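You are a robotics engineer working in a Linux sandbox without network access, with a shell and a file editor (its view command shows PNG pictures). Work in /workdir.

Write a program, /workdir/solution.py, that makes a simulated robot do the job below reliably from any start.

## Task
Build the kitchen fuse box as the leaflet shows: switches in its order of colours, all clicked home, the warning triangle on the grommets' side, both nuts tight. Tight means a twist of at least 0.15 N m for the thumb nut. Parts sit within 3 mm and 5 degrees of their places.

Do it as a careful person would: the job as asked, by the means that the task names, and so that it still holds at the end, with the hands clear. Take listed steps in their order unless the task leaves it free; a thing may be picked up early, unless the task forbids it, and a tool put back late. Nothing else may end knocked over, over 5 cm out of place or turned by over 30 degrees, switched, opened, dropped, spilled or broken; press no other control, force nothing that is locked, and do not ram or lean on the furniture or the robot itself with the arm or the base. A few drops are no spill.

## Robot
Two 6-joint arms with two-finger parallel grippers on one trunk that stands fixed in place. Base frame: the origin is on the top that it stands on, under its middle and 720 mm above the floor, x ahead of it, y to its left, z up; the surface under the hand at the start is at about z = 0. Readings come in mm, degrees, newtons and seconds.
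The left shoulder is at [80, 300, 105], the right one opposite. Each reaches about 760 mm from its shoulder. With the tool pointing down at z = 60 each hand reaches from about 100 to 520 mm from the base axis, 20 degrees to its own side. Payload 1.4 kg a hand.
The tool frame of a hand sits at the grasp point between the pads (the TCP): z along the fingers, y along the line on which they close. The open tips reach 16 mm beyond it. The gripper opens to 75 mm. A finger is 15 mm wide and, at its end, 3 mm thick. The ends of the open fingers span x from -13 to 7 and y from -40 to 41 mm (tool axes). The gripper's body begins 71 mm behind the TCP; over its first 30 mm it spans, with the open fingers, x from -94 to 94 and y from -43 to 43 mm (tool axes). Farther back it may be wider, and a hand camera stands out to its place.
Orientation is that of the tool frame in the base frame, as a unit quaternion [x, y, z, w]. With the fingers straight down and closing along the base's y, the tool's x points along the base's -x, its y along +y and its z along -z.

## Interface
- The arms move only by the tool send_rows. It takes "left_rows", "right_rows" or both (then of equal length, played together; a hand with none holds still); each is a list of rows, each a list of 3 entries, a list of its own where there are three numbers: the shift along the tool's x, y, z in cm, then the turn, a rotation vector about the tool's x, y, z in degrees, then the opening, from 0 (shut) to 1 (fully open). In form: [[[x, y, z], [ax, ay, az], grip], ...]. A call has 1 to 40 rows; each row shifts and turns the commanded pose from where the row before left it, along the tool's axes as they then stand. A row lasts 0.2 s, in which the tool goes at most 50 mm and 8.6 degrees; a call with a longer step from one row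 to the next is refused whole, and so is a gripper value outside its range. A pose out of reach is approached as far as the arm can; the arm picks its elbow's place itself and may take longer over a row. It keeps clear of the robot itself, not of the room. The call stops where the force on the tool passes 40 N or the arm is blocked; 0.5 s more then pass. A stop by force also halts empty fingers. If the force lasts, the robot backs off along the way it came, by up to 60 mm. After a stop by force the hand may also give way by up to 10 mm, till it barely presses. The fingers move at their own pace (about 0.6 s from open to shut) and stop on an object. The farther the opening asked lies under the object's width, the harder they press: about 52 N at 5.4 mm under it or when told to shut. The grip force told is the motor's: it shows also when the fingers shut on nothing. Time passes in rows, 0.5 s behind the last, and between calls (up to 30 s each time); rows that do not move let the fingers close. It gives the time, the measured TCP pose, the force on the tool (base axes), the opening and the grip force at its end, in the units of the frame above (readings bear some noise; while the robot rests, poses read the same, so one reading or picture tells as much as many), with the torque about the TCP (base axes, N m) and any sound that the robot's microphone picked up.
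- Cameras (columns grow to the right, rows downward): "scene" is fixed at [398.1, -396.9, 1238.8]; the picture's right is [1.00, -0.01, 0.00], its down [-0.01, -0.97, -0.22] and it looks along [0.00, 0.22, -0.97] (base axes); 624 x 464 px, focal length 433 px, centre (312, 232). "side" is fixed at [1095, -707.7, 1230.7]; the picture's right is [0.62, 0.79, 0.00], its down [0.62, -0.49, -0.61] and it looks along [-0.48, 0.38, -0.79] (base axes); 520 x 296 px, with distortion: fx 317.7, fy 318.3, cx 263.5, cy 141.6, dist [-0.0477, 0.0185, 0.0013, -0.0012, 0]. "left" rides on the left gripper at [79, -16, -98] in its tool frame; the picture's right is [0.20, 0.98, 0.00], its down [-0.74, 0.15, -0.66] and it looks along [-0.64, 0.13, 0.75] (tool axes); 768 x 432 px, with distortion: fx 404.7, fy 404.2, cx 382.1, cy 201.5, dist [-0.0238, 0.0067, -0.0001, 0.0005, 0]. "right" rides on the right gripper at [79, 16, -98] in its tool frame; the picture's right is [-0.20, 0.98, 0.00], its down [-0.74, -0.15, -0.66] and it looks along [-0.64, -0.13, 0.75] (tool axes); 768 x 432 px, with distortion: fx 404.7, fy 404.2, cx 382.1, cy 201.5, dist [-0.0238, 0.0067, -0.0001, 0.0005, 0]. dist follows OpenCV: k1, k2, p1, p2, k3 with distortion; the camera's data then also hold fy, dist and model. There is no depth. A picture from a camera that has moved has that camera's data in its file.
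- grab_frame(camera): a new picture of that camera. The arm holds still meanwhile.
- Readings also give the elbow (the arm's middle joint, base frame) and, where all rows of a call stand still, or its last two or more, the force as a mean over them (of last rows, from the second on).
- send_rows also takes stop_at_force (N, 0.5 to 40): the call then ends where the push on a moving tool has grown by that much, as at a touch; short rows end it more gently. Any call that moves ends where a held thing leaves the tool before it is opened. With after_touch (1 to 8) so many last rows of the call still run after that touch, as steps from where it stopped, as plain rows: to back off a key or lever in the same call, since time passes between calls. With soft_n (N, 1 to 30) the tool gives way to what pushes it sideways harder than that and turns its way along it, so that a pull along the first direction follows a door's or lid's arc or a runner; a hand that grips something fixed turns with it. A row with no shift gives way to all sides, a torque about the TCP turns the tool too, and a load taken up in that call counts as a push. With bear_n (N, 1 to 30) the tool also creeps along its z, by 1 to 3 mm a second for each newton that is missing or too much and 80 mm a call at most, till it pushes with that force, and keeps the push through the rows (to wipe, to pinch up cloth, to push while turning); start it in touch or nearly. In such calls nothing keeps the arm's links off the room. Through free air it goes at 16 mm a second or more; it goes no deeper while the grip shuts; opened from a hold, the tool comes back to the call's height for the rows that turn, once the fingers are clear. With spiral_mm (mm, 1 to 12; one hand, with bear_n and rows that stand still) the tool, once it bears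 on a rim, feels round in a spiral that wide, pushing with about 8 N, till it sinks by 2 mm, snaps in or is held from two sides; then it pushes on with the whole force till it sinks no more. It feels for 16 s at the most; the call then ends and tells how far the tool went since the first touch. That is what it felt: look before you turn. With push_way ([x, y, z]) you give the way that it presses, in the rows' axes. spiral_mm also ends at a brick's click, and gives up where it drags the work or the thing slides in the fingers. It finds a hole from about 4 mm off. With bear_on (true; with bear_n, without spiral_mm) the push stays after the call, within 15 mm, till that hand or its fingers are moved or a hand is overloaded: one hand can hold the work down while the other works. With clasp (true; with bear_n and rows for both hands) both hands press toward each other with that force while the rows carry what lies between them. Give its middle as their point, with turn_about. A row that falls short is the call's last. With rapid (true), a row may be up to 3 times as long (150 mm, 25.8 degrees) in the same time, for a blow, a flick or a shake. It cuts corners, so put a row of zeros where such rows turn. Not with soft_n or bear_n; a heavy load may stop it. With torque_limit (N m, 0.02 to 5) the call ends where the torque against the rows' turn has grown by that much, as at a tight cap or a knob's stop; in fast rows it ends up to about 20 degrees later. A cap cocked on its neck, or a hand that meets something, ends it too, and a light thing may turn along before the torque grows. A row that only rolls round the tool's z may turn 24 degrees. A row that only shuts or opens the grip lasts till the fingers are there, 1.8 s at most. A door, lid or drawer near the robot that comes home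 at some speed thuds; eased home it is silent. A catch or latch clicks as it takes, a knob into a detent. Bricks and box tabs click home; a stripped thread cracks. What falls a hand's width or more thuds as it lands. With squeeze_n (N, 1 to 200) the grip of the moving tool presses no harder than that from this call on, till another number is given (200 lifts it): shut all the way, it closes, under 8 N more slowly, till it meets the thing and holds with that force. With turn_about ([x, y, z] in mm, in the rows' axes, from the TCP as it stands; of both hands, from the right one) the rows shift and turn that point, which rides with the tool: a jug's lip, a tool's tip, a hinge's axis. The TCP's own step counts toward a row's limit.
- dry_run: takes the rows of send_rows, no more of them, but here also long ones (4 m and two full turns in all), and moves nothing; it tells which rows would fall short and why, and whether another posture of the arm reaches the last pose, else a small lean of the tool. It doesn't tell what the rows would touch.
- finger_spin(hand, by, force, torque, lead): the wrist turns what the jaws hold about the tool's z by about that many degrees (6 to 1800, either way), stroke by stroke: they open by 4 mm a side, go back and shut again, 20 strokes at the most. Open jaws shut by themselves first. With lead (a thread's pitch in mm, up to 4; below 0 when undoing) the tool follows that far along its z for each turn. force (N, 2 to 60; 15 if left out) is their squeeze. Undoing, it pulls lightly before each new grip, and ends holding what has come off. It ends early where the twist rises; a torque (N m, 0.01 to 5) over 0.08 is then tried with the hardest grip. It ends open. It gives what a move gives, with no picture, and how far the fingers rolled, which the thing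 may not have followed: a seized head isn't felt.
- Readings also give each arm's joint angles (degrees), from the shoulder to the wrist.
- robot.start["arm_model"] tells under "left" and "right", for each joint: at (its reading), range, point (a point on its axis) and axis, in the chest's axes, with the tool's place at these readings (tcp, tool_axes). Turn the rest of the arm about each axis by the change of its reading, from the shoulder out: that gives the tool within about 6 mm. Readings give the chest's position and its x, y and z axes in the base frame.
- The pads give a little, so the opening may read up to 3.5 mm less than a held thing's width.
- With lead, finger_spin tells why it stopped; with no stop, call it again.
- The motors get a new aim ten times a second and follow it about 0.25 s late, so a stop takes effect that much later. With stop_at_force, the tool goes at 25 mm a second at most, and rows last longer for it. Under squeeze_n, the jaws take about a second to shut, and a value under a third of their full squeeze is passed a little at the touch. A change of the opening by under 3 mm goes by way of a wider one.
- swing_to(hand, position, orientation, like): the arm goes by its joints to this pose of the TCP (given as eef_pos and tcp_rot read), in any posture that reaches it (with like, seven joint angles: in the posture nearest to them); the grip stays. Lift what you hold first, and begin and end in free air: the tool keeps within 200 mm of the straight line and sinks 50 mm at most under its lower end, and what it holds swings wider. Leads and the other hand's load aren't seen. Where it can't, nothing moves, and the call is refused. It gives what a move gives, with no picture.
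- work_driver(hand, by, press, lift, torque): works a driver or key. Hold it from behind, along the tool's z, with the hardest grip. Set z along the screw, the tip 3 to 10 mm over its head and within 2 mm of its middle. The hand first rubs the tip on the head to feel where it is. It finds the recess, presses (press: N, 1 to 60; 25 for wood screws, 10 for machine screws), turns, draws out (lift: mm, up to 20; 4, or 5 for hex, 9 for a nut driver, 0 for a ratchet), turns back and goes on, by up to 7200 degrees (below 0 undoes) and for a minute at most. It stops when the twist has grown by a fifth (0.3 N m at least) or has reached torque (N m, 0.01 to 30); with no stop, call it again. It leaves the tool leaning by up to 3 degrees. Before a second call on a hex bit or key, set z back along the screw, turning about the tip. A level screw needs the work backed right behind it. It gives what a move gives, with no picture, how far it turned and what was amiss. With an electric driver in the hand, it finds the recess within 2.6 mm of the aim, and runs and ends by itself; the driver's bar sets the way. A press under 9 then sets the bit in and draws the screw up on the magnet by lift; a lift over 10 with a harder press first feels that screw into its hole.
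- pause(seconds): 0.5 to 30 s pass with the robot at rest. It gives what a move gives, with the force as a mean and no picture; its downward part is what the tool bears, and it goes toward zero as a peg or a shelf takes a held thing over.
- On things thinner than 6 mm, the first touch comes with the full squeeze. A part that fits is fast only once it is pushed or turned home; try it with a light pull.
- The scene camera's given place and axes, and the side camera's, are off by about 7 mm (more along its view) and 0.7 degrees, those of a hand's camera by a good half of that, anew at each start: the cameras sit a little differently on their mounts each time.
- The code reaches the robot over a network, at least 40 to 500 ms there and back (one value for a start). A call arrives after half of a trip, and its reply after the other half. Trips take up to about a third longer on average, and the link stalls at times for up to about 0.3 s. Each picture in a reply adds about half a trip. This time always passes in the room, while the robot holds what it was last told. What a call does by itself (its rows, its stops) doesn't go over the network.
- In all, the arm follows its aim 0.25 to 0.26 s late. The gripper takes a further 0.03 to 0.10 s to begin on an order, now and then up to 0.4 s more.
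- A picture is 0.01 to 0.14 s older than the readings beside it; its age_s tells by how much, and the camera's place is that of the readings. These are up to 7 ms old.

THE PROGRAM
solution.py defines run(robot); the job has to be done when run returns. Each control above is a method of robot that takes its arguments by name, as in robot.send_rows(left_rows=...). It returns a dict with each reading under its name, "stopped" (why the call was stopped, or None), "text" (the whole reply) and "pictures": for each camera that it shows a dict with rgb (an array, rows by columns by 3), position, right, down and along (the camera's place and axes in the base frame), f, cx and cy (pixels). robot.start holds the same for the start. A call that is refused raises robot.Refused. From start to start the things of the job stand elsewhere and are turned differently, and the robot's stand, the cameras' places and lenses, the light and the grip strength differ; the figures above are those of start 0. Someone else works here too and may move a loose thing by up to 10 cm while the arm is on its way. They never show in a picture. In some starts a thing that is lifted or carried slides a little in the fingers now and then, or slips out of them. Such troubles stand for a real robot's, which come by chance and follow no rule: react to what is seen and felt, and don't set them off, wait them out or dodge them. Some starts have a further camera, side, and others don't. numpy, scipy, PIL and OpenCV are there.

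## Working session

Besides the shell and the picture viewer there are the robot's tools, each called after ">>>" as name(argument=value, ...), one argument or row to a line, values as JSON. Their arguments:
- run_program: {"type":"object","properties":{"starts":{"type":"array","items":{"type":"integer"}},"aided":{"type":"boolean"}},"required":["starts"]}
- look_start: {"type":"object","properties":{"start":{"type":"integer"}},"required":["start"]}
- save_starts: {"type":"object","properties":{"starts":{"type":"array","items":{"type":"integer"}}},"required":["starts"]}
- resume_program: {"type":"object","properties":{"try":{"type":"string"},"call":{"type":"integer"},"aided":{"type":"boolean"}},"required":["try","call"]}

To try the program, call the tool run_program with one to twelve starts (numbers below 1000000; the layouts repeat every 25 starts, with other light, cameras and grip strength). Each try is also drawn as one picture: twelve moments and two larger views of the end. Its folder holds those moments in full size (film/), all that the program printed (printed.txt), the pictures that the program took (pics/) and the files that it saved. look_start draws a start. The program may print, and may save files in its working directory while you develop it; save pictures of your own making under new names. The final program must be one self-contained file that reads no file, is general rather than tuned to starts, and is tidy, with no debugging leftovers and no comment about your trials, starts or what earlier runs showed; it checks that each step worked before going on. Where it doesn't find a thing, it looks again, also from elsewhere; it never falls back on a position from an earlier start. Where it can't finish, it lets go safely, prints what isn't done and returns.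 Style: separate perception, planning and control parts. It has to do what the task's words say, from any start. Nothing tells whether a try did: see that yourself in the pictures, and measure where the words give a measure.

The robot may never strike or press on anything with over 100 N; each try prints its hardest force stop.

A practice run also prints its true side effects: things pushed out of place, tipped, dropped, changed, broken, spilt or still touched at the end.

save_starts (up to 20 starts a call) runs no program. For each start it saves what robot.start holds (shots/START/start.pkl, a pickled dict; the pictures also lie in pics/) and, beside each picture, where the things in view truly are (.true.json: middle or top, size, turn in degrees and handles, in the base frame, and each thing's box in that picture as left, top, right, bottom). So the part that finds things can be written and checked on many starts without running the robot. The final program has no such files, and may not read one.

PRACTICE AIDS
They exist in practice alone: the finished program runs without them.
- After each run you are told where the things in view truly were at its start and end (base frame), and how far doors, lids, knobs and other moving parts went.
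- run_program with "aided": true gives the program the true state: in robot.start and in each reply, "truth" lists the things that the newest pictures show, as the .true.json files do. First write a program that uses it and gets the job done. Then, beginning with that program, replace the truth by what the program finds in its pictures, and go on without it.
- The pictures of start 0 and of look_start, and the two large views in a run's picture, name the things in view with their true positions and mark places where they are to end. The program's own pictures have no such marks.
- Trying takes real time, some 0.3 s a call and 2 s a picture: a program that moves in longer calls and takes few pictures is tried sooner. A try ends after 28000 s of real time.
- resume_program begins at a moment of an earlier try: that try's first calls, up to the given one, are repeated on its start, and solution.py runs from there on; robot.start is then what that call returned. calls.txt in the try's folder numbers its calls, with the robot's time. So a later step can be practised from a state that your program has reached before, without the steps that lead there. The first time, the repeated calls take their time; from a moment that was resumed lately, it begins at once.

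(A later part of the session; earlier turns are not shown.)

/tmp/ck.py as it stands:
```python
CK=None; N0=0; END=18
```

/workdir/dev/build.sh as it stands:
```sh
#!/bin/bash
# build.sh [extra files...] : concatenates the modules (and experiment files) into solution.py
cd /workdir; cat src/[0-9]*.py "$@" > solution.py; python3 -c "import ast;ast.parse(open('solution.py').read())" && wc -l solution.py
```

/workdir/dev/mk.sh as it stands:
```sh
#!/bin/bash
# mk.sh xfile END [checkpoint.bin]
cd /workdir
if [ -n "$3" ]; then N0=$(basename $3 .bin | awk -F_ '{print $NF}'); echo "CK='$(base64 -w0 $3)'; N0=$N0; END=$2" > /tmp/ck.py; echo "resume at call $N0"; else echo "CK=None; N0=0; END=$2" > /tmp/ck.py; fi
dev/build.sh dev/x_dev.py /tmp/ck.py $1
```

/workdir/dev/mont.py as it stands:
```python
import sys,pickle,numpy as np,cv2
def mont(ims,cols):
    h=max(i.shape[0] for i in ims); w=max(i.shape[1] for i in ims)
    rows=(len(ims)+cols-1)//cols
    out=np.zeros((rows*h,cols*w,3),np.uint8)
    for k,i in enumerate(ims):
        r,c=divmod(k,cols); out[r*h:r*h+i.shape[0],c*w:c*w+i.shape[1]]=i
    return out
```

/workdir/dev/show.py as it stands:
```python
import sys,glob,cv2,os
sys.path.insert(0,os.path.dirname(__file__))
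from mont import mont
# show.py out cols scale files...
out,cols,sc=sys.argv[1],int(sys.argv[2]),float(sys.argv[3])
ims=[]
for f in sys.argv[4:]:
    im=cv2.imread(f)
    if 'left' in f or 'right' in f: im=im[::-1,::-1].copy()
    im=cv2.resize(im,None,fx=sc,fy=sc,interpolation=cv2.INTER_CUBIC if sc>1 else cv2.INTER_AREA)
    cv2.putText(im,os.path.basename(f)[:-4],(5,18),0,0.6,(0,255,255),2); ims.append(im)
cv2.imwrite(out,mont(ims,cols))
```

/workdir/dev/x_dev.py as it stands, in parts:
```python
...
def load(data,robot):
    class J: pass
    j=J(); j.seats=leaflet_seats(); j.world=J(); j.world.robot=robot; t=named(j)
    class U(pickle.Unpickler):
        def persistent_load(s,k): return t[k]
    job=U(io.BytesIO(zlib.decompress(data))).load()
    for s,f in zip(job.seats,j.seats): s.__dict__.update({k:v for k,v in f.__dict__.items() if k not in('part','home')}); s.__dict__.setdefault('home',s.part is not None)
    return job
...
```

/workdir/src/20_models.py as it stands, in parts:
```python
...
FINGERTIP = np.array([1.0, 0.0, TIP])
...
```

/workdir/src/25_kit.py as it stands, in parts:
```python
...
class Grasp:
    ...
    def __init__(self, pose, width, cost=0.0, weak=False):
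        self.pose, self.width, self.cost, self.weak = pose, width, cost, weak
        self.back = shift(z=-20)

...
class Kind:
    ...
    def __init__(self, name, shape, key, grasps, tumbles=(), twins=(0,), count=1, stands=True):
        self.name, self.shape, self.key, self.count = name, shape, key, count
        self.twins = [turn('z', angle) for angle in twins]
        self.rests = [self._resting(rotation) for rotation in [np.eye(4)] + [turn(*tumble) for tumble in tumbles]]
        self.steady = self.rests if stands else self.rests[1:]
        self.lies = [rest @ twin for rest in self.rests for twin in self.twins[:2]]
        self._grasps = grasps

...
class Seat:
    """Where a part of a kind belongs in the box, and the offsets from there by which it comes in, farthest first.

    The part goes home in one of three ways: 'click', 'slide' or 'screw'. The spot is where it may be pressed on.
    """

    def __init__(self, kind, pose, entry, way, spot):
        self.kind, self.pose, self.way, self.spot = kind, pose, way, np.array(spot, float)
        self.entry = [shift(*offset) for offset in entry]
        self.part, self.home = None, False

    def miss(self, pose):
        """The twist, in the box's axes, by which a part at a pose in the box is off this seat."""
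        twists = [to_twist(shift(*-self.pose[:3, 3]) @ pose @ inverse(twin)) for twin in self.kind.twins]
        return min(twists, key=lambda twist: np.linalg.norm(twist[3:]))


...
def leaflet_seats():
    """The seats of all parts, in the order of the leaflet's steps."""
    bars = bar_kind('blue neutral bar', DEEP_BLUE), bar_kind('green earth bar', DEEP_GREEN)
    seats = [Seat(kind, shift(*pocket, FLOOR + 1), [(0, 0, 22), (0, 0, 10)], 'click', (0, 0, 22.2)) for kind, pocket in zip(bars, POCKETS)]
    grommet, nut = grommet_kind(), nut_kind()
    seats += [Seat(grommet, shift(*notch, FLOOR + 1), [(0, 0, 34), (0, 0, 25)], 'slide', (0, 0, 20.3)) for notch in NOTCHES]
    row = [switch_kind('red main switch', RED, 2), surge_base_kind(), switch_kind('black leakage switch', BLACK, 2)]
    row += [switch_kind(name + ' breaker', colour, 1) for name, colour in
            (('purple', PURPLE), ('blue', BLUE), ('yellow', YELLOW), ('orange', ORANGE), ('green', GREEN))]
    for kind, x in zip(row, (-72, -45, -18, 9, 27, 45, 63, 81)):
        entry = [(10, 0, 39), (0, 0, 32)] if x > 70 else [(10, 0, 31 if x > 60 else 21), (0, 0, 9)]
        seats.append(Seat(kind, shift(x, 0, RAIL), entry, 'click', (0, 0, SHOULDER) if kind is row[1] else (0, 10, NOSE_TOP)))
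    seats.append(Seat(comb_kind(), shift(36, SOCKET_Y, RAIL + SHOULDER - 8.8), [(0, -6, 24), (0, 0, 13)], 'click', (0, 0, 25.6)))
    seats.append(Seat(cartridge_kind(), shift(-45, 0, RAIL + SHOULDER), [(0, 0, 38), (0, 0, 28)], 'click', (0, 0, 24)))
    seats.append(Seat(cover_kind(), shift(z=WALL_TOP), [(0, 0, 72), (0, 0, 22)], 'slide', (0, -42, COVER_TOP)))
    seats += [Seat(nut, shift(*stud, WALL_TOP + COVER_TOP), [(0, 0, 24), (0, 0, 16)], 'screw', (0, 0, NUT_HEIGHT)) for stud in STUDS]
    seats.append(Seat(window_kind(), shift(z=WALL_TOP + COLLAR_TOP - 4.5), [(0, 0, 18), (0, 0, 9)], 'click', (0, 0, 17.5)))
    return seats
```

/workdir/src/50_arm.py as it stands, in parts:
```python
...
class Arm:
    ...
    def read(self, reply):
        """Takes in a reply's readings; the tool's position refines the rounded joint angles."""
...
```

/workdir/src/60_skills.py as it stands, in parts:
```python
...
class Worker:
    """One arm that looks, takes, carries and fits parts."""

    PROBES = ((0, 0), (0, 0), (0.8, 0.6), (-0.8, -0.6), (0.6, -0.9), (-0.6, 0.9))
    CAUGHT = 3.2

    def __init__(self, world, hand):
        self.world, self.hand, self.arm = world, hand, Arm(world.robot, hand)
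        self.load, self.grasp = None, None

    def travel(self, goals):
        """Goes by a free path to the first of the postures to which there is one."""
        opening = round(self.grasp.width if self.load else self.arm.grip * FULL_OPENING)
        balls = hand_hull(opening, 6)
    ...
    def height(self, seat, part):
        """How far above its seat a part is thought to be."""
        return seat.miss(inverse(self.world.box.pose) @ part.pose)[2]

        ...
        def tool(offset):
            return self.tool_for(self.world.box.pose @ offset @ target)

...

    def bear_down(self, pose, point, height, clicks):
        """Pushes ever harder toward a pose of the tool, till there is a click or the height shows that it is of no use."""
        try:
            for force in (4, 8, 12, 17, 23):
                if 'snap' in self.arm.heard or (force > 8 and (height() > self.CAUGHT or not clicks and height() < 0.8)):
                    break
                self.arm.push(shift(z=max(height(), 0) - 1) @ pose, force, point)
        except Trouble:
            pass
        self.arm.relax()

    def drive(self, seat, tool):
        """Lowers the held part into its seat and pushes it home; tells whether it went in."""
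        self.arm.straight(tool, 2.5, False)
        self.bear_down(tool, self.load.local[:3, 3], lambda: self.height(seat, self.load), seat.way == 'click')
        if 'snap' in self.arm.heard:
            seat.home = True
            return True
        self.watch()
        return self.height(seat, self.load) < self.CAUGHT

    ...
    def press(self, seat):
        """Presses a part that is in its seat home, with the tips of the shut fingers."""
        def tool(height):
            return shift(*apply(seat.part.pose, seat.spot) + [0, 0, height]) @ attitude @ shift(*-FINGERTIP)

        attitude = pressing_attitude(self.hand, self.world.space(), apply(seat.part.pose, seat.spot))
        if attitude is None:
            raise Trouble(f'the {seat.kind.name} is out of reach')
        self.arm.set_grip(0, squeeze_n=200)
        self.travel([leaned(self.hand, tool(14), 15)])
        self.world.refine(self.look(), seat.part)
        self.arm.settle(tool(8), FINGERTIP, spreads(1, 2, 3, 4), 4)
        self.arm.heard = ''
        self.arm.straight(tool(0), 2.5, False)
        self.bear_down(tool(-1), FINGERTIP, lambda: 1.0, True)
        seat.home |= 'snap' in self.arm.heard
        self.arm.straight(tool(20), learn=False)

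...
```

```bash
cd /workdir; cut -c1-180 runs/019_start0/printed.txt | sed -n '22,85p'; ls runs/019_start0 runs/019_start0/pics | grep -v json | tr '\n' ' '
```

```text
    [35 t=1000] fit busbar comb edges 0.66 of 259, colours 0.84 [-0.08  0.14 -0.12 -2.21 -0.18  0.26]  est-true [-2.2 -1.2 -1.4] yaw 0.5 tilt 1
    straight [36 t=1003] off [-0.49  0.09 15.05  0.23  0.07  0.3 ] F [-1.0, -1.6, -1.1] w 18.7 
    [37 t=1003] fit box edges 0.70 of 63, colours 0.97 [-0.15  0.55  0.25  0.12 -0.05  0.12]  
    [37 t=1003] fit busbar comb edges 0.80 of 260, colours 0.86 [-0.05  0.21 -0.26  2.95  0.03  0.18]  est-true [-2.1 -0.7 -1.1] yaw 0.5 tilt 2
    settled 1.13 [44 t=1014] off [-0.56 -0.25 14.11 -0.23  0.2   0.13] F [-0.6, -0.9, -1.3] w 18.7 
    straight [45 t=1017] off [ 1.08 -0.73  0.43 -0.23 -0.29 -0.05] F [0.6, 1.4, 1.1] w 18.7 
    push 4 [46 t=1019] off [ 0.65 -1.17 -0.19 -0.3  -0.24  0.02] F [2.1, 1.2, 4.1] w 18.7 
    [47] send_rows {} None None ["right hand out of reach, approached as far as the arm can: row 1 (row 1: the arm would meet the robot's body; short by 8.0 mm and 2.0 degrees)", "
    [50 t=1022] fit box edges 0.70 of 70, colours 0.97 [ 0.3  -0.07 -0.22 -0.01 -0.03 -0.02]  
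    [50 t=1022] fit busbar comb edges 0.86 of 111, colours 0.78 [-0.06 -0.54  0.03 -0.73  0.   -0.17]  est-true [-2.  -0.6 -1.5] yaw -0.2 tilt 1
  [52 t=1025] SEATED busbar comb [-0.7   0.8   0.16 -0.47  0.03 -0.35] [ 36.7  -35.9   57.96]
    [55 t=1031] fit box edges 0.69 of 126, colours 0.90 [ 0.28 -0.12 -0.17 -0.04 -0.02 -0.08]  
    [55 t=1031] fit busbar comb edges 0.92 of 164, colours 0.99 [ 0.19 -0.42 -0.61  0.24 -0.23  0.23]  est-true [-1.6 -0.5 -2.1] yaw 0.0 tilt 0
MISS [ 0.51 -0.39 -0.43  0.23  0.19 -0.12] False
    [59 t=1040] fit box edges 0.75 of 189, colours 0.87 [-0.47  0.19  0.01  0.04  0.02  0.12]  
    [59 t=1040] fit busbar comb edges 0.65 of 163, colours 0.99 [ 0.12  0.63  0.46  0.74  0.15 -0.2 ]  est-true [-2.  -0.4 -1.7] yaw -0.2 tilt 0
    settled 0.42 [60 t=1042] off  F [-1.7, -1.2, -1.0] w 0.0 
    push 4 [62 t=1047] off  F [0.2, 0.6, 5.8] w 0.0 
    push 8 [63 t=1048] off  F [0.8, 1.4, 9.3] w 0.0 
    push 12 [64 t=1050] off  F [1.9, 1.9, 12.2] w 0.0 
    push 17 [65 t=1052] off  F [2.0, 1.0, 17.5] w 0.0 
    push 23 [66 t=1053] off  F [2.1, 0.9, 23.1] w 0.0 
    [71 t=1061] fit box edges 0.72 of 238, colours 0.91 [ 0.07 -0.22  0.03 -0.02 -0.08  0.08]  
    [71 t=1061] fit busbar comb edges 0.91 of 204, colours 0.98 [-0.09  0.03  0.52 -0.36  0.39 -0.02]  est-true [-2.1 -0.4 -1.2] yaw -0.2 tilt 0
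MISS [ 0.52 -1.02  0.51 -0.14 -0.34 -0.33] False
[71 t=1061] === seat 13 surge cartridge wall 131 robot 121
  [73 t=1071] take surge cartridge [234. 178.  12.] left slant 33 width 38 at [ 4.26 -0.   30.64]
    [76 t=1076] fit surge cartridge edges 0.58 of 99, colours 0.98 [ 0.79 -0.07  0.01 -0.05 -0.28 -0.46]  est-true [-3.2 -0.9  0.2] yaw -0.2 tilt 0
    [79 t=1082] fit box edges 0.65 of 96, colours 0.99 [-2.08  1.95 -1.96  0.06  0.26  0.27]  
    [79 t=1082] fit surge cartridge edges 0.80 of 115, colours 0.95 [ 2.18 -1.71 -0.01  0.01 -0.25  0.12]  est-true [-4.9  0.9  0.2] yaw -0.1 tilt 0
    settled 0.63 [80 t=1084] off  F [0.5, -0.2, -0.3] w 50.8 
    settled 0.27 [81 t=1087] off  F [-0.1, 0.6, 0.0] w 50.8 
  [82 t=1088] width 36.8
  [82 t=1088] insert
    straight [83 t=1091] off [-315.47  -94.48  -56.62    0.05    0.28   83.73] F [1.0, 0.1, -0.1] w 36.8 
    [86 t=1097] fit box edges 0.76 of 208, colours 0.88 [ 0.87  0.97  0.67  0.1  -0.16  0.02]  
    [86 t=1097] fit surge cartridge edges 0.78 of 101, colours 0.98 [ 2.27 -0.12  0.62  0.11 -0.58  0.19]  est-true [-1.6 -2.1 -1.4] yaw 0.5 tilt 1
    straight [87 t=1100] off [-0.39  0.32 31.98  0.32 -0.24  0.08] F [-0.1, -0.7, 0.8] w 36.8 
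    [88 t=1100] fit box edges 0.79 of 208, colours 0.86 [-0.2   0.84 -0.18  0.   -0.05  0.07]  
    [88 t=1100] fit surge cartridge edges 0.82 of 101, colours 0.98 [ 0.1  -0.01  0.05  0.07  0.03  0.18]  est-true [-1.6 -1.5 -0.4] yaw 0.4 tilt 1
    settled 0.90 [89 t=1102] off [-0.45 -0.26 28.87  0.14  0.08 -0.06] F [-1.1, 1.0, -2.0] w 36.8 
    straight [90 t=1106] off [-0.27 -0.93  6.46  0.15 -0.01 -0.08] F [2.5, -3.0, 4.6] w 36.8 
    push 4 [91 t=1108] off [-1.09 -0.55  5.72  0.1   0.12 -0.09] F [1.6, -1.9, 4.5] w 36.8 
    push 8 [92 t=1110] off [-1.18 -1.39  4.68  0.07  0.31 -0.15] F [0.5, -1.1, 7.0] w 36.8 
    [94 t=1111] fit box edges 0.80 of 189, colours 0.91 [-0.35 -1.63  0.28 -0.13 -0.01 -0.16]  
    [94 t=1111] fit surge cartridge edges 0.78 of 59, colours 0.94 [ 0.14  0.03  0.08  0.09  0.24 -0.15]  est-true [-2.4 -1.  -1.1] yaw 1.0 tilt 1
    straight [95 t=1114] off [-0.32 -0.92 24.74 -0.09  0.18 -0.24] F [-0.8, 2.4, -2.8] w 36.8 
    [96 t=1114] fit box edges 0.77 of 202, colours 0.83 [ 0.49 -0.03  0.18  0.07 -0.06 -0.06]  
    [96 t=1114] fit surge cartridge edges 0.75 of 97, colours 0.97 [-0.22 -0.1  -0.05 -0.23  0.06  0.32]  est-true [-2.1 -1.5 -1.1] yaw 1.3 tilt 0
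    settled 1.05 [97 t=1116] off [-0.12 -0.26 28.85  0.73 -0.22 -0.39] F [2.8, -3.5, 1.3] w 36.8 
    straight [98 t=1121] off [ 0.11 -0.11  6.2   0.18 -0.25  0.19] F [3.2, -4.2, 3.6] w 36.8 
    push 4 [99 t=1122] off [-0.48 -0.57  5.52  0.18 -0.05  0.11] F [1.0, -0.5, 2.2] w 36.8 
    push 8 [100 t=1124] off [-1.11 -0.78  4.42  0.11  0.18  0.14] F [1.6, -0.9, 6.9] w 36.8 
    [102 t=1125] fit box edges 0.83 of 186, colours 0.91 [-0.14 -0.27 -0.11 -0.03 -0.05 -0.03]  
    [102 t=1125] fit surge cartridge edges 0.76 of 62, colours 0.94 [ 0.14  0.01  0.04  0.03  0.01 -0.19]  est-true [-2.2 -0.8 -1. ] yaw 1.2 tilt 1
    straight [103 t=1129] off [-0.24 -0.41 28.89  0.01  0.03 -0.03] F [-1.1, 0.0, -2.0] w 36.8 
    [104 t=1129] fit box edges 0.77 of 207, colours 0.89 [ 0.75  0.36  0.1   0.05 -0.09 -0.01]  
    [104 t=1129] fit surge cartridge edges 0.78 of 97, colours 0.98 [-0.06  0.07 -0.04  0.13 -0.08  0.08]  est-true [-1.9 -1.2 -0.9] yaw 1.2 tilt 0
    settled 0.43 [111 t=1140] off [ 1.02  0.4  27.48  0.23 -0.12  0.16] F [1.0, -1.6, -0.4] w 36.8 
    straight [112 t=1143] off [-0.01 -0.79  6.12 -0.01  0.04  0.07] F [0.6, -0.3, 3.6] w 36.8 
    push 4 [113 t=1145] off [-0.54 -0.74  5.78  0.03  0.2   0.03] F [0.0, 0.6, 2.7] w 36.8 
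    push 8 [114 t=1147] off [-0.74 -1.55  4.61  0.02  0.42 -0.03] F [0.4, 0.7, 7.0] w 36.8 
    [116 t=1148] fit box edges 0.81 of 187, colours 0.91 [-0.21 -1.66 -0.43 -0.16  0.02 -0.17]  
    [116 t=1148] fit surge cartridge edges 0.77 of 64, colours 0.93 [ 0.06 -0.03  0.04 -0.09  0.24 -0.17]  est-true [-2.4 -1.  -0.8] yaw 1.1 tilt 0
runs/019_start0: calls.txt ck_12_435.bin ck_13_506.bin film film.png log.pkl pics printed.txt solution.py  runs/019_start0/pics: 490_right.png 496_left.png 499_left.png 506_left.png 517_right.png 520_right.png 526_right.png 528_right.png 542_right.png 547_right.png 551_right.png 563_right.png 569_left.png 572_left.png 579_left.png 581_left.png 587_left.png 589_left.png 595_left.png 598_left.png 610_left.png 612_left.png 620_left.png 622_left.png 629_left.png 631_left.png 641_left.png 
```

```bash
cd /workdir; ls -t view | head -70 | tr '\n' ' '; python3 dev/show.py view/a.png 2 1 runs/019_start0/pics/{542_right,563_right,581_left,587_left}.png
```

```text
a.png b.png t2.png t1.png c.png s0.png sc3.png sc2.png sc1.png sc0.png 
```

View /workdir/view/a.png

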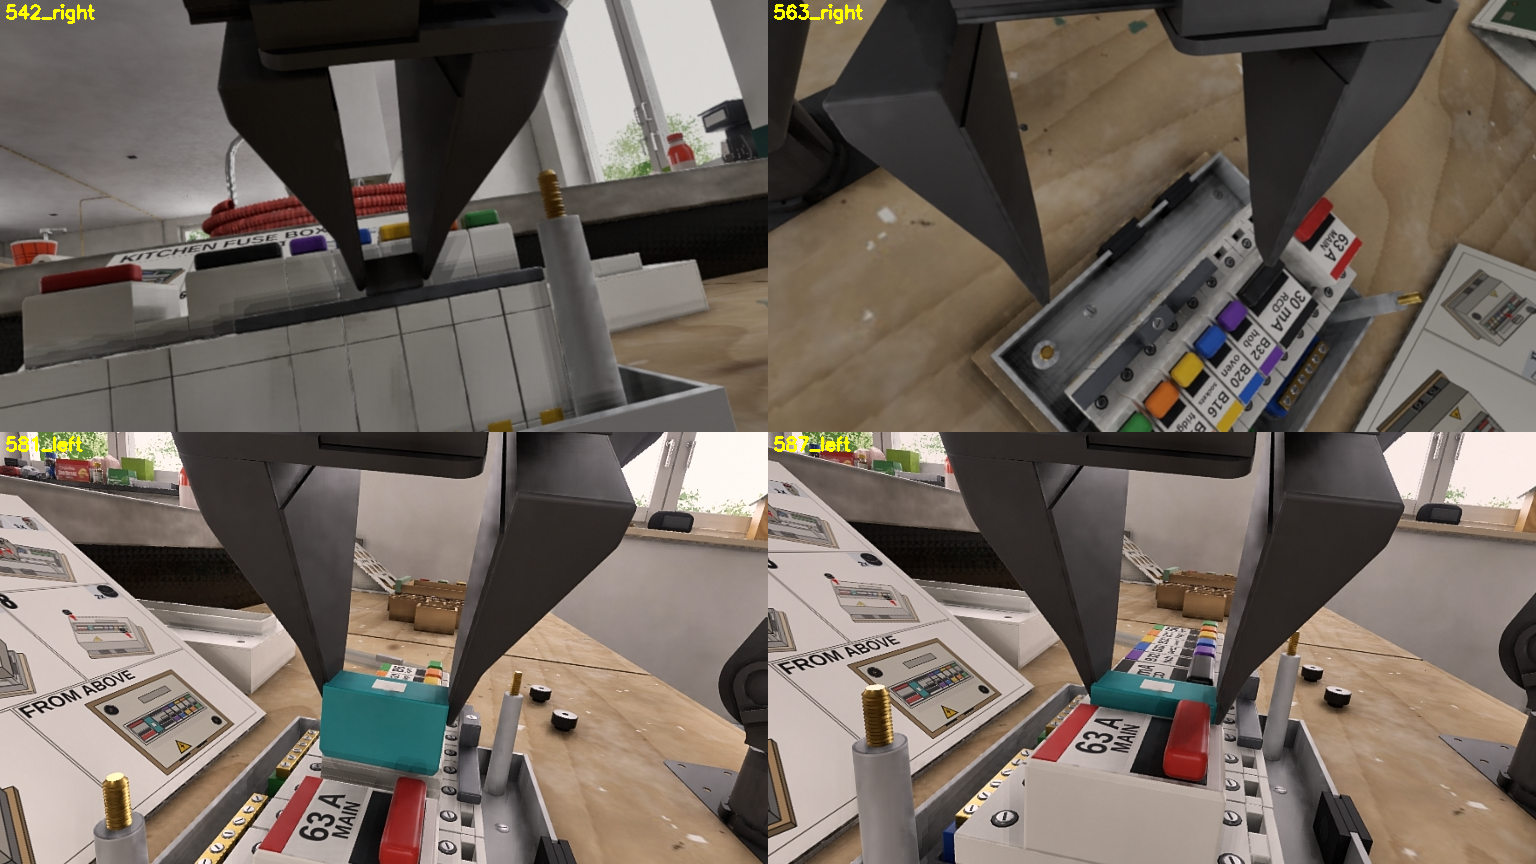

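```bash
cd /workdir; python3 - <<'E'
def sub(f,a,b,n=1):
    s=open(f).read(); assert a in s,(f,a); open(f,'w').write(s.replace(a,b) if n==0 else s.replace(a,b,n))
sub('src/25_kit.py',"""'screw'. The spot is where it may be pressed on.
""","""'screw'. The spot is where it may be pressed on.
    A part that stops higher above its seat than the catch has missed its way.
""")
sub('src/25_kit.py',"def __init__(self, kind, pose, entry, way, spot):\n        self.kind, self.pose, self.way, self.spot = kind, pose, way, np.array(spot, float)","def __init__(self, kind, pose, entry, way, spot, catch=3.2):\n        self.kind, self.pose, self.way, self.spot, self.catch = kind, pose, way, np.array(spot, float), catch")
sub('src/25_kit.py',"'click', (0, 0, 25.6))","'slide', (0, 0, 25.6))")
sub('src/25_kit.py',"'click', (0, 0, 24))","'click', (0, 0, 24), 7.5)")
sub('src/60_skills.py',"    CAUGHT = 3.2\n","")
sub('src/60_skills.py',"def bear_down(self, pose, point, height, clicks):","def bear_down(self, seat, pose, point, height):")
sub('src/60_skills.py',"(force > 8 and (height() > self.CAUGHT or not clicks and height() < 0.8))","(force > 8 and (height() > seat.catch or seat.way == 'slide' and height() < 0.8))")
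sub('src/60_skills.py',"self.bear_down(tool, self.load.local[:3, 3], lambda: self.height(seat, self.load), seat.way == 'click')","self.bear_down(seat, tool, self.load.local[:3, 3], lambda: self.height(seat, self.load))")
sub('src/60_skills.py',"< self.CAUGHT","< seat.catch")
sub('src/60_skills.py',"self.bear_down(tool(-1), FINGERTIP, lambda: 1.0, True)","self.bear_down(seat, tool(-1), FINGERTIP, lambda: 1.0)")
E
dev/mk.sh dev/x3.py 18 runs/019_start0/ck_13_506.bin
```

```text
resume at call 506
2226 solution.py
```

>>> resume_program(
  try="019_start0",
  call=506,
  aided=true,
)

```text
start 0: the program ran to its end; ended at 1337 s after 131 calls; force stops 0; side effects: none; picture: runs/020_start0/film.png
truly, at the start (base frame, mm): busbar comb middle [97.0, 127.0, 5.0], turned -54.0 degrees; cable grommet middle [178.0, -248.0, 10.0], turned 167.0 degrees; cable grommet middle [187.0, -358.0, 10.0], turned -32.0 degrees; fuse box cover middle [623.0, -469.0, 34.0], turned -174.0 degrees; red main switch middle [589.0, 159.0, 41.0], turned 19.0 degrees; surge protector base middle [449.0, 232.0, 29.0], turned 143.0 degrees; black leakage switch middle [173.0, 314.0, 41.0], turned 157.0 degrees; purple hob breaker middle [355.0, 99.0, 41.0], turned -87.0 degrees; blue oven breaker middle [298.0, -12.0, 41.0], turned -87.0 degrees; yellow socket breaker middle [361.0, 213.0, 41.0], turned -119.0 degrees; orange fridge breaker middle [349.0, 48.0, 41.0], turned -86.0 degrees; green light breaker middle [397.0, 149.0, 41.0], turned -86.0 degrees; surge cartridge middle [237.0, 179.0, 12.0], turned 174.0 degrees; blue neutral bar middle [305.0, -387.0, 12.0], turned -61.0 degrees; green earth bar middle [526.0, 287.0, 12.0], turned -115.0 degrees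; clear window middle [388.0, -568.0, 9.0], turned -18.0 degrees
truly, at the end (base frame, mm): busbar comb middle [294.0, -216.0, 72.0], turned 90.0 degrees; cable grommet middle [246.0, -180.0, 26.0], turned -90.0 degrees; cable grommet middle [247.0, -125.0, 26.0], turned 90.0 degrees; fuse box cover middle [331.0, -180.0, 71.0], turned -90.0 degrees; red main switch middle [330.0, -108.0, 59.0], turned -89.0 degrees; surge protector base middle [330.0, -135.0, 48.0], turned -90.0 degrees; black leakage switch middle [330.0, -162.0, 59.0], turned -90.0 degrees; purple hob breaker middle [330.0, -189.0, 59.0], turned -90.0 degrees; blue oven breaker middle [330.0, -207.0, 59.0], turned -90.0 degrees; yellow socket breaker middle [330.0, -225.0, 59.0], turned -90.0 degrees; orange fridge breaker middle [330.0, -243.0, 59.0], turned -90.0 degrees; green light breaker middle [330.0, -261.0, 59.0], turned -90.0 degrees; surge cartridge middle [330.0, -135.0, 80.0], turned 90.0 degrees; blue neutral bar middle [394.0, -155.0, 28.0], turned -90.0 degrees; green earth bar middle [394.0, -235.0, 28.0], turned -90.0 degrees; clear window middle [388.0, -568.0, 9.0], turned -18.0 degrees
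est axes: [[1.0, 0.0, 0.0], [0.0, 1.0, 0.0], [0.0, 0.0, 1.0]]
fingers rolled: 0.0
strokes: 0
stopped: the jaws are shut, and hold nothing
    [117 t=1311] fit box edges 0.59 of 128, colours 0.93 [0.   0.01 0.01 0.01 0.02 0.03]  
    [118] finger_spin {'hand': 'right', 'by': 720, 'force': 15, 'torque': 0.25, 'lead': 1.0} the jaws are shut, and hold nothing None ['fingers rolled: 0.0', 'strokes: 0', 'stopped: the jaws are shut, and hold nothing']
2.3827759710818412 t: 1314.1
left_eef_pos: [203.6, 505.7, 267.7]
left_tcp_rot: [-0.44, 0.842, 0.145, 0.276]
left_contact_force: [0.0, -0.4, 0.5]
left_mean force: [-0.15, -0.02, -0.14]
left_moment: [-0.03, -0.02, 0.01]
left_grip_width: 74.7
left_grasp_force: 0.1
left_joint angles: [-55.0, -19.9, 0.0, 91.6, 72.0, 90.1, 0.0]
left_elbow: [18.8, 242.6, 353.4]
right_eef_pos: [395.2, -98.0, 113.3]
right_tcp_rot: [0.725, 0.688, -0.003, -0.031]
right_contact_force: [1.4, 0.4, 2.4]
right_mean force: [1.26, 0.71, 2.24]
right_moment: [-0.07, 0.06, -0.03]
right_grip_width: 0.0
right_grasp_force: 29.7
right_joint angles: [24.0, 22.9, 0.0, 80.2, 78.5, 86.8, 117.0]
right_elbow: [170.4, -251.5, 350.1]
chest position: [0.1, -0.1, 105.0]
chest axes: [[1.0, 0.0, 0.0], [0.0, 1.0, 0.0], [0.0, 0.0, 1.0]]
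fingers rolled: 0.0
strokes: 0
stopped: the jaws are shut, and hold nothing
    [119 t=1314] fit box edges 0.62 of 128, colours 0.94 [-0.03 -0.01  0.01  0.01  0.02  0.01]  
  [122 t=1319] SEATED thumb nut [ 2.97 -2.    2.62 -2.42 -0.08 -5.5 ] [-82.03  62.    89.62]
    [125 t=1323] fit box edges 0.68 of 102, colours 0.97 [-0.15 -0.55 -0.13 -0.08  0.01  0.16]  
    [125 t=1323] fit thumb nut edges 0.03 of 86, colours 0.01 [ 2.82 -1.58  0.16 -0.34 -0.48  0.02] BAD 
    [128 t=1328] fit thumb nut edges 0.06 of 86, colours 0.01 [-0.23 -4.21  1.22  0.25 -0.09 -0.01] BAD 
    [131 t=1337] fit thumb nut edges 0.02 of 88, colours 0.00 [-1.28 -1.13 -0.54  0.09  0.19  0.08] BAD 
Traceback (most recent call last):
  File "solution.py", line 2218, in run
    if not s.part: job.fill(s)
                   ~~~~~~~~^^^
  File "solution.py", line 2163, in g
    r=f(s,*a,**k)
  File "solution.py", line 2108, in fill
    print('MISS', fmt(worker.inspect(seat)), seat.home)
                  ~~~^^^^^^^^^^^^^^^^^^^^^^
  File "solution.py", line 2118, in fmt
    def fmt(t): return np.round(np.array(t)*[1,1,1,57.3,57.3,57.3],2)
                                ~~~~~~~~~~~^~~~~~~~~~~~~~~~~~~~~~~
TypeError: unsupported operand type(s) for *: 'NoneType' and 'float'
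```

```bash
cd /workdir; cut -c1-250 runs/020_start0/printed.txt | grep -v "^left_\|^chest\|^right_[emt]" | sed -n '14,135p'; ls runs/020_start0 runs/020_start0/pics | grep -v json | tr '\n' ' '
```

```text
    [17 t=1102] fit box edges 0.69 of 203, colours 0.79 [ 0.49  1.23  0.06  0.11 -0.05  0.1 ]  
    [17 t=1102] fit surge cartridge edges 0.80 of 96, colours 0.98 [ 0.15 -0.    0.09  0.05  0.12  0.21]  est-true [-1.2  0.4 -0.4] yaw 0.4 tilt 1
    settled 1.01 [22 t=1110] off [ 0.18 -0.5  28.15  0.07 -0.31  0.11] F [0.7, -1.5, 0.0] w 37.0 
    straight [23 t=1114] off [-1.02 -0.12  6.09  0.07  0.06  0.11] F [2.6, -1.9, 2.9] w 37.0 
    push 4 [24 t=1116] off [-1.39 -0.77  5.59  0.05  0.2  -0.02] F [0.9, -1.5, 2.7] w 37.0 
    push 8 [25 t=1118] off [-1.91 -1.07  4.58 -0.01  0.41  0.  ] F [1.8, -2.0, 6.3] w 37.0 
    push 12 [26 t=1119] off [-2.61 -1.03  3.37 -0.05  0.63  0.06] F [0.6, 1.0, 11.0] w 37.0 
    push 17 [27 t=1121] off [-3.69 -2.89  1.4  -0.21  1.06 -0.12] F [0.0, 1.5, 15.2] w 37.0 
    push 23 [28 t=1123] off [-6.67 -3.14 -1.86 -0.42  1.58 -0.03] F [-0.3, -0.9, 22.1] w 37.0 
    [30 t=1125] fit box edges 0.77 of 186, colours 0.88 [-1.14 -0.84 -0.09 -0.17  0.01 -0.08]  
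    [30 t=1125] fit surge cartridge edges 0.76 of 59, colours 0.94 [ 0.05  0.03  0.06  0.05  0.14 -0.14]  est-true [-2.3 -0.4 -0.5] yaw 0.2 tilt 1
  [32 t=1129] SEATED surge cartridge [ 0.39 -0.03  6.18 -0.15  0.25  0.  ] [-45.39   0.03  72.78]
    [35 t=1134] fit box edges 0.69 of 233, colours 0.90 [ 2.    1.02  1.02  0.16 -0.24 -0.15]  
    [35 t=1134] fit surge cartridge edges 0.72 of 94, colours 0.92 [-0.97 -0.55  0.92 -1.01 -0.36  0.77]  est-true [-1.9 -1.5  0.4] yaw 0.9 tilt 1
MISS [0.55 0.57 7.08 1.15 0.11 0.77] False
    [39 t=1140] fit box edges 0.79 of 239, colours 0.87 [ 0.85  1.16  0.46  0.05 -0.16  0.17]  
    [39 t=1140] fit surge cartridge edges 0.86 of 83, colours 0.95 [-0.42 -0.2  -0.9   0.95  0.29 -0.9 ]  est-true [-1.7 -1.9 -0.4] yaw 0.0 tilt 1
    settled 0.48 [40 t=1142] off  F [-0.9, 1.3, -1.3] w 0.1 
    push 4 [42 t=1146] off  F [2.7, -4.4, 5.9] w 0.1 
    push 8 [43 t=1148] off  F [-0.5, -0.4, 6.4] w 0.1 
    push 12 [44 t=1150] off  F [-1.1, 2.2, 7.8] w 0.1 
    [45] send_rows {} None snap ["left joints allow a turn about the tool's z of: [20.0, -20.0]", 'heard: snap']
    push 17 [45 t=1152] off  F [-2.8, 6.1, 9.6] w 0.1 snap
    [50 t=1160] fit box edges 0.74 of 212, colours 0.87 [ 0.77 -0.07  0.05  0.01 -0.07 -0.06]  
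    [50 t=1160] fit surge cartridge edges 0.74 of 80, colours 0.95 [ 0.06  0.48 -0.67 -0.67  0.5   0.58]  est-true [-2.3 -1.7  4. ] yaw 0.6 tilt 0
MISS [ 0.91  0.12  5.69  0.93 -0.67  0.45] True
[50 t=1160] === seat 14 fuse box cover wall 90 robot 81
  [53 t=1173] take fuse box cover [ 623. -469.   34.] right slant 45 width 54.4 at [ 8.13 -0.   68.83]
    [56 t=1181] fit fuse box cover edges 0.48 of 560, colours 0.96 [ 0.24 -0.45 -0.85  0.05  0.12  0.03]  est-true [-0.4 -0.1 -0.3] yaw 0.1 tilt 0
    [59 t=1188] fit fuse box cover edges 0.38 of 425, colours 0.98 [ 1.32  0.55 -0.67 -0.16 -0.27 -0.  ]  est-true [-0.9 -0.8 -0.3] yaw 0.2 tilt 0
    settled 0.38 [59 t=1188] off  F [-1.6, 1.4, -1.2] w 66.5 
    settled 0.59 [61 t=1193] off  F [-0.5, -0.4, -0.9] w 66.5 
  [62 t=1194] width 53.8
  [62 t=1194] insert
    straight [63 t=1196] off [286.18 286.09 -30.43  -1.99  -0.33 -84.09] F [2.0, -0.7, -1.7] w 53.8 
    [66 t=1207] fit fuse box cover edges 0.45 of 340, colours 0.93 [ 0.57  0.6   0.02  0.55 -0.22  0.  ]  est-true [-2.1 -0.8 -0.4] yaw -0.3 tilt 2
    straight [67 t=1212] off [ 3.84 -0.7  18.53 -0.45 -1.08  0.07] F [0.8, 0.0, -2.0] w 53.8 
    [68 t=1212] fit fuse box cover edges 0.59 of 320, colours 0.95 [-0.28  0.01 -0.   -0.04  0.1   0.14]  est-true [-2.5 -0.9 -1.1] yaw 0.3 tilt 1
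    settled 1.76 [78 t=1228] off [ 0.88 -0.15 20.87 -0.05 -0.08  0.5 ] F [-0.1, 0.4, -1.3] w 53.8 
    straight [79 t=1231] off [-0.32  0.52  1.08 -0.09  0.05  0.2 ] F [-0.2, 0.1, 0.5] w 53.8 
    push 4 [80 t=1233] off [ 0.96  0.62  0.66 -0.11 -0.14  0.09] F [1.8, -0.6, 3.0] w 53.8 
    push 8 [81 t=1235] off [ 2.11  0.62  0.01 -0.07 -0.45  0.13] F [1.4, -0.7, 7.9] w 53.8 
    [83 t=1236] fit fuse box cover edges 0.63 of 244, colours 0.95 [-0.53 -0.05 -0.05  0.01  0.02  0.01]  est-true [-2.4 -0.9 -0.7] yaw 0.3 tilt 0
  [85 t=1240] SEATED fuse box cover [-0.03  0.77  0.88  0.02 -0.01  0.18] [-0.03  0.77 36.88]
    [88 t=1246] fit fuse box cover edges 0.70 of 360, colours 0.94 [ 0.63  0.77 -0.33 -0.1   0.55  0.29]  est-true [-1.7 -1.7 -1. ] yaw 0.6 tilt 0
MISS [ 0.46  1.33  0.54 -0.11  0.55  0.48] False
[88 t=1246] === seat 15 thumb nut wall 171 robot 154
  [88 t=1246] take thumb nut [ 176. -451.    8.] right slant 0 width 24.2 at [-0.   0.  19.5]
    [91 t=1252] fit box edges 0.49 of 79, colours 0.96 [ 0.09  0.22  0.06  0.02  0.   -0.02]  
    [91 t=1252] fit thumb nut edges 0.67 of 86, colours 0.82 [-0.99 10.31  0.16 -0.1   0.04 -0.32]  
    [94 t=1256] fit box edges 0.56 of 105, colours 0.99 [ 0.16 -0.78 -0.42  0.02 -0.15  0.13]  
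    [94 t=1256] fit thumb nut edges 0.58 of 86, colours 0.74 [-0.5   0.34  0.77 -0.1   0.09  1.41]  
    settled 0.74 [94 t=1256] off  F [-0.3, 0.4, -0.2] w 37.1 
    settled 0.69 [95 t=1259] off  F [-0.9, 0.5, -0.1] w 37.1 
  [96 t=1260] width 23.3
  [96 t=1260] insert
    straight [97 t=1262] off [ 344.67 -217.14  -76.55   -0.27   -0.33   91.05] F [0.2, -0.4, -0.1] w 23.3 
    [100 t=1271] fit box edges 0.63 of 105, colours 0.94 [-0.84  1.36  0.83  0.29  0.18 -0.22]  
    [100 t=1271] fit thumb nut edges 0.78 of 62, colours 0.89 [ 3.71 -0.9  -3.12 -0.89 -4.36  0.11]  
    straight [101 t=1274] off [-0.46  0.68 16.13 -0.02 -0.02  0.11] F [0.6, 0.6, -0.4] w 23.3 
    [102 t=1274] fit box edges 0.56 of 130, colours 0.93 [-0.65  0.58  0.03  0.08  0.11  0.12]  
    [102 t=1274] fit thumb nut edges 0.81 of 60, colours 0.90 [ 0.48 -0.23 -0.71 -0.58 -0.31 -0.03]  
    settled 0.99 [104 t=1278] off [ 0.26  0.04 16.42 -0.69 -0.11 -0.09] F [1.0, 0.3, -0.7] w 23.3 
    straight [105 t=1280] off [ 0.41  0.51 10.53  0.25  0.07 -0.05] F [-0.9, 0.7, -1.2] w 23.3 
    push 3 [106 t=1282] off [ 0.74  0.44 10.23  0.24 -0.04 -0.04] F [0.5, -0.4, 2.0] w 23.3 
    [107 t=1282] fit box edges 0.58 of 117, colours 0.92 [ 0.71  0.32  0.44  0.06 -0.03  0.03]  
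    [107 t=1282] fit thumb nut edges 0.81 of 58, colours 0.90 [ 0.47 -0.12 -0.81 -0.12  0.74 -0.03]  
    [108] finger_spin {'hand': 'right', 'by': 720, 'force': 15, 'torque': 0.25, 'lead': 1.0} the grip shut on nothing thud ['heard: thud', 'fingers rolled: 0.0', 'strokes: 0', 'stopped: the grip shut on nothing']
3.643844136901663 t: 1300.8
right_contact_force: [2.2, 1.6, 2.1]
right_grip_width: 0.0
right_grasp_force: 29.4
right_joint angles: [24.0, 22.9, 0.0, 80.0, 78.5, 86.8, 117.0]
heard: thud
fingers rolled: 0.0
strokes: 0
stopped: the grip shut on nothing
    [109 t=1301] fit box edges 0.57 of 131, colours 0.91 [-0.78  1.3   0.1   0.22  0.13 -0.01]  
    [110] finger_spin {'hand': 'right', 'by': 720, 'force': 15, 'torque': 0.25, 'lead': 1.0} the jaws are shut, and hold nothing None ['fingers rolled: 0.0', 'strokes: 0', 'stopped: the jaws are shut, and hold nothing']
2.907919080080177 t: 1303.5
right_contact_force: [1.6, 0.1, 2.0]
right_grip_width: 0.0
right_grasp_force: 29.2
right_joint angles: [24.0, 22.9, 0.0, 80.1, 78.5, 86.8, 117.0]
fingers rolled: 0.0
strokes: 0
stopped: the jaws are shut, and hold nothing
    [111 t=1304] fit box edges 0.62 of 128, colours 0.94 [-0.11  0.14  0.07  0.03  0.03  0.01]  
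    [112] finger_spin {'hand': 'right', 'by': 720, 'force': 15, 'torque': 0.25, 'lead': 1.0} the jaws are shut, and hold nothing None ['fingers rolled: 0.0', 'strokes: 0', 'stopped: the jaws are shut, and hold nothing']
2.5799593042564766 t: 1306.2
right_contact_force: [1.8, 0.3, 1.6]
right_grip_width: 0.0
right_grasp_force: 29.5
right_joint angles: [24.0, 22.9, 0.0, 80.1, 78.5, 86.8, 117.0]
fingers rolled: 0.0
strokes: 0
stopped: the jaws are shut, and hold nothing
    [113 t=1306] fit box edges 0.61 of 128, colours 0.93 [-0.07  0.05  0.01  0.01  0.02  0.01]  
    [114] finger_spin {'hand': 'right', 'by': 720, 'force': 15, 'torque': 0.25, 'lead': 1.0} the jaws are shut, and hold nothing None ['fingers rolled: 0.0', 'strokes: 0', 'stopped: the jaws are shut, and hold nothing']
2.427720136467201 t: 1308.8
right_contact_force: [1.9, 0.5, 2.9]
right_grip_width: 0.0
right_grasp_force: 29.2
right_joint angles: [24.0, 22.9, 0.0, 80.1, 78.5, 86.8, 117.0]
fingers rolled: 0.0
strokes: 0
stopped: the jaws are shut, and hold nothing
    [115 t=1309] fit box edges 0.58 of 128, colours 0.94 [ 0.04 -0.01 -0.    0.01  0.01  0.02]  
    [116] finger_spin {'hand': 'right', 'by': 720, 'force': 15, 'torque': 0.25, 'lead': 1.0} the jaws are shut, and hold nothing None ['fingers rolled: 0.0', 'strokes: 0', 'stopped: the jaws are shut, and hold nothing']
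2.407220146530875 t: 1311.4
right_contact_force: [1.7, 0.8, 2.0]
right_grip_width: 0.0
right_grasp_force: 29.5
right_joint angles: [24.0, 22.9, 0.0, 80.2, 78.5, 86.8, 117.0]
fingers rolled: 0.0
strokes: 0
stopped: the jaws are shut, and hold nothing
    [117 t=1311] fit box edges 0.59 of 128, colours 0.93 [0.   0.01 0.01 0.01 0.02 0.03]  
    [118] finger_spin {'hand': 'right', 'by': 720, 'force': 15, 'torque': 0.25, 'lead': 1.0} the jaws are shut, and hold nothing None ['fingers rolled: 0.0', 'strokes: 0', 'stopped: the jaws are shut, and hold nothing']
2.3827759710818412 t: 1314.1
right_contact_force: [1.4, 0.4, 2.4]
right_grip_width: 0.0
runs/020_start0: calls.txt ck_13_506.bin ck_14_556.bin ck_15_594.bin film film.png log.pkl pics printed.txt solution.py  runs/020_start0/pics: 564_right.png 570_left.png 573_left.png 580_left.png 582_left.png 595_left.png 601_left.png 605_left.png 616_left.png 622_right.png 625_right.png 633_right.png 635_right.png 650_right.png 655_right.png 658_right.png 662_right.png 668_right.png 670_right.png 675_right.png 677_right.png 679_right.png 681_right.png 683_right.png 685_right.png 687_right.png 694_right.png 697_right.png 700_right.png 
```

```bash
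cd /workdir; python3 dev/show.py view/a.png 2 1 runs/020_start0/pics/{662_right,668_right,675_right,677_right,694_right,697_right}.png; python3 - <<'E'
import pickle
L=pickle.load(open('/workdir/runs/020_start0/log.pkl','rb'))
for n,k,o,i in L[104:111]:
    if 'right_eef_pos' in o: print(i,n,o['t'],o['right_eef_pos'],o['right_joint angles'],o['right_grip_width'])
E
```

```text
104 send_rows 1278.2 [395.7, -96.0, 125.6] [23.8, 22.9, 0.0, 77.5, 79.9, 86.6, 111.5] 23.3
105 send_rows 1280.5 [395.7, -96.3, 119.3] [23.9, 21.9, 0.0, 80.3, 77.2, 86.8, 111.5] 23.3
106 send_rows 1282.2 [395.6, -96.6, 119.0] [23.9, 21.9, 0.0, 80.3, 77.2, 86.9, 111.5] 23.3
108 finger_spin 1300.8 [395.5, -97.8, 113.8] [24.0, 22.9, 0.0, 80.0, 78.5, 86.8, 117.0] 0.0
110 finger_spin 1303.5 [395.4, -97.9, 113.6] [24.0, 22.9, 0.0, 80.1, 78.5, 86.8, 117.0] 0.0
```

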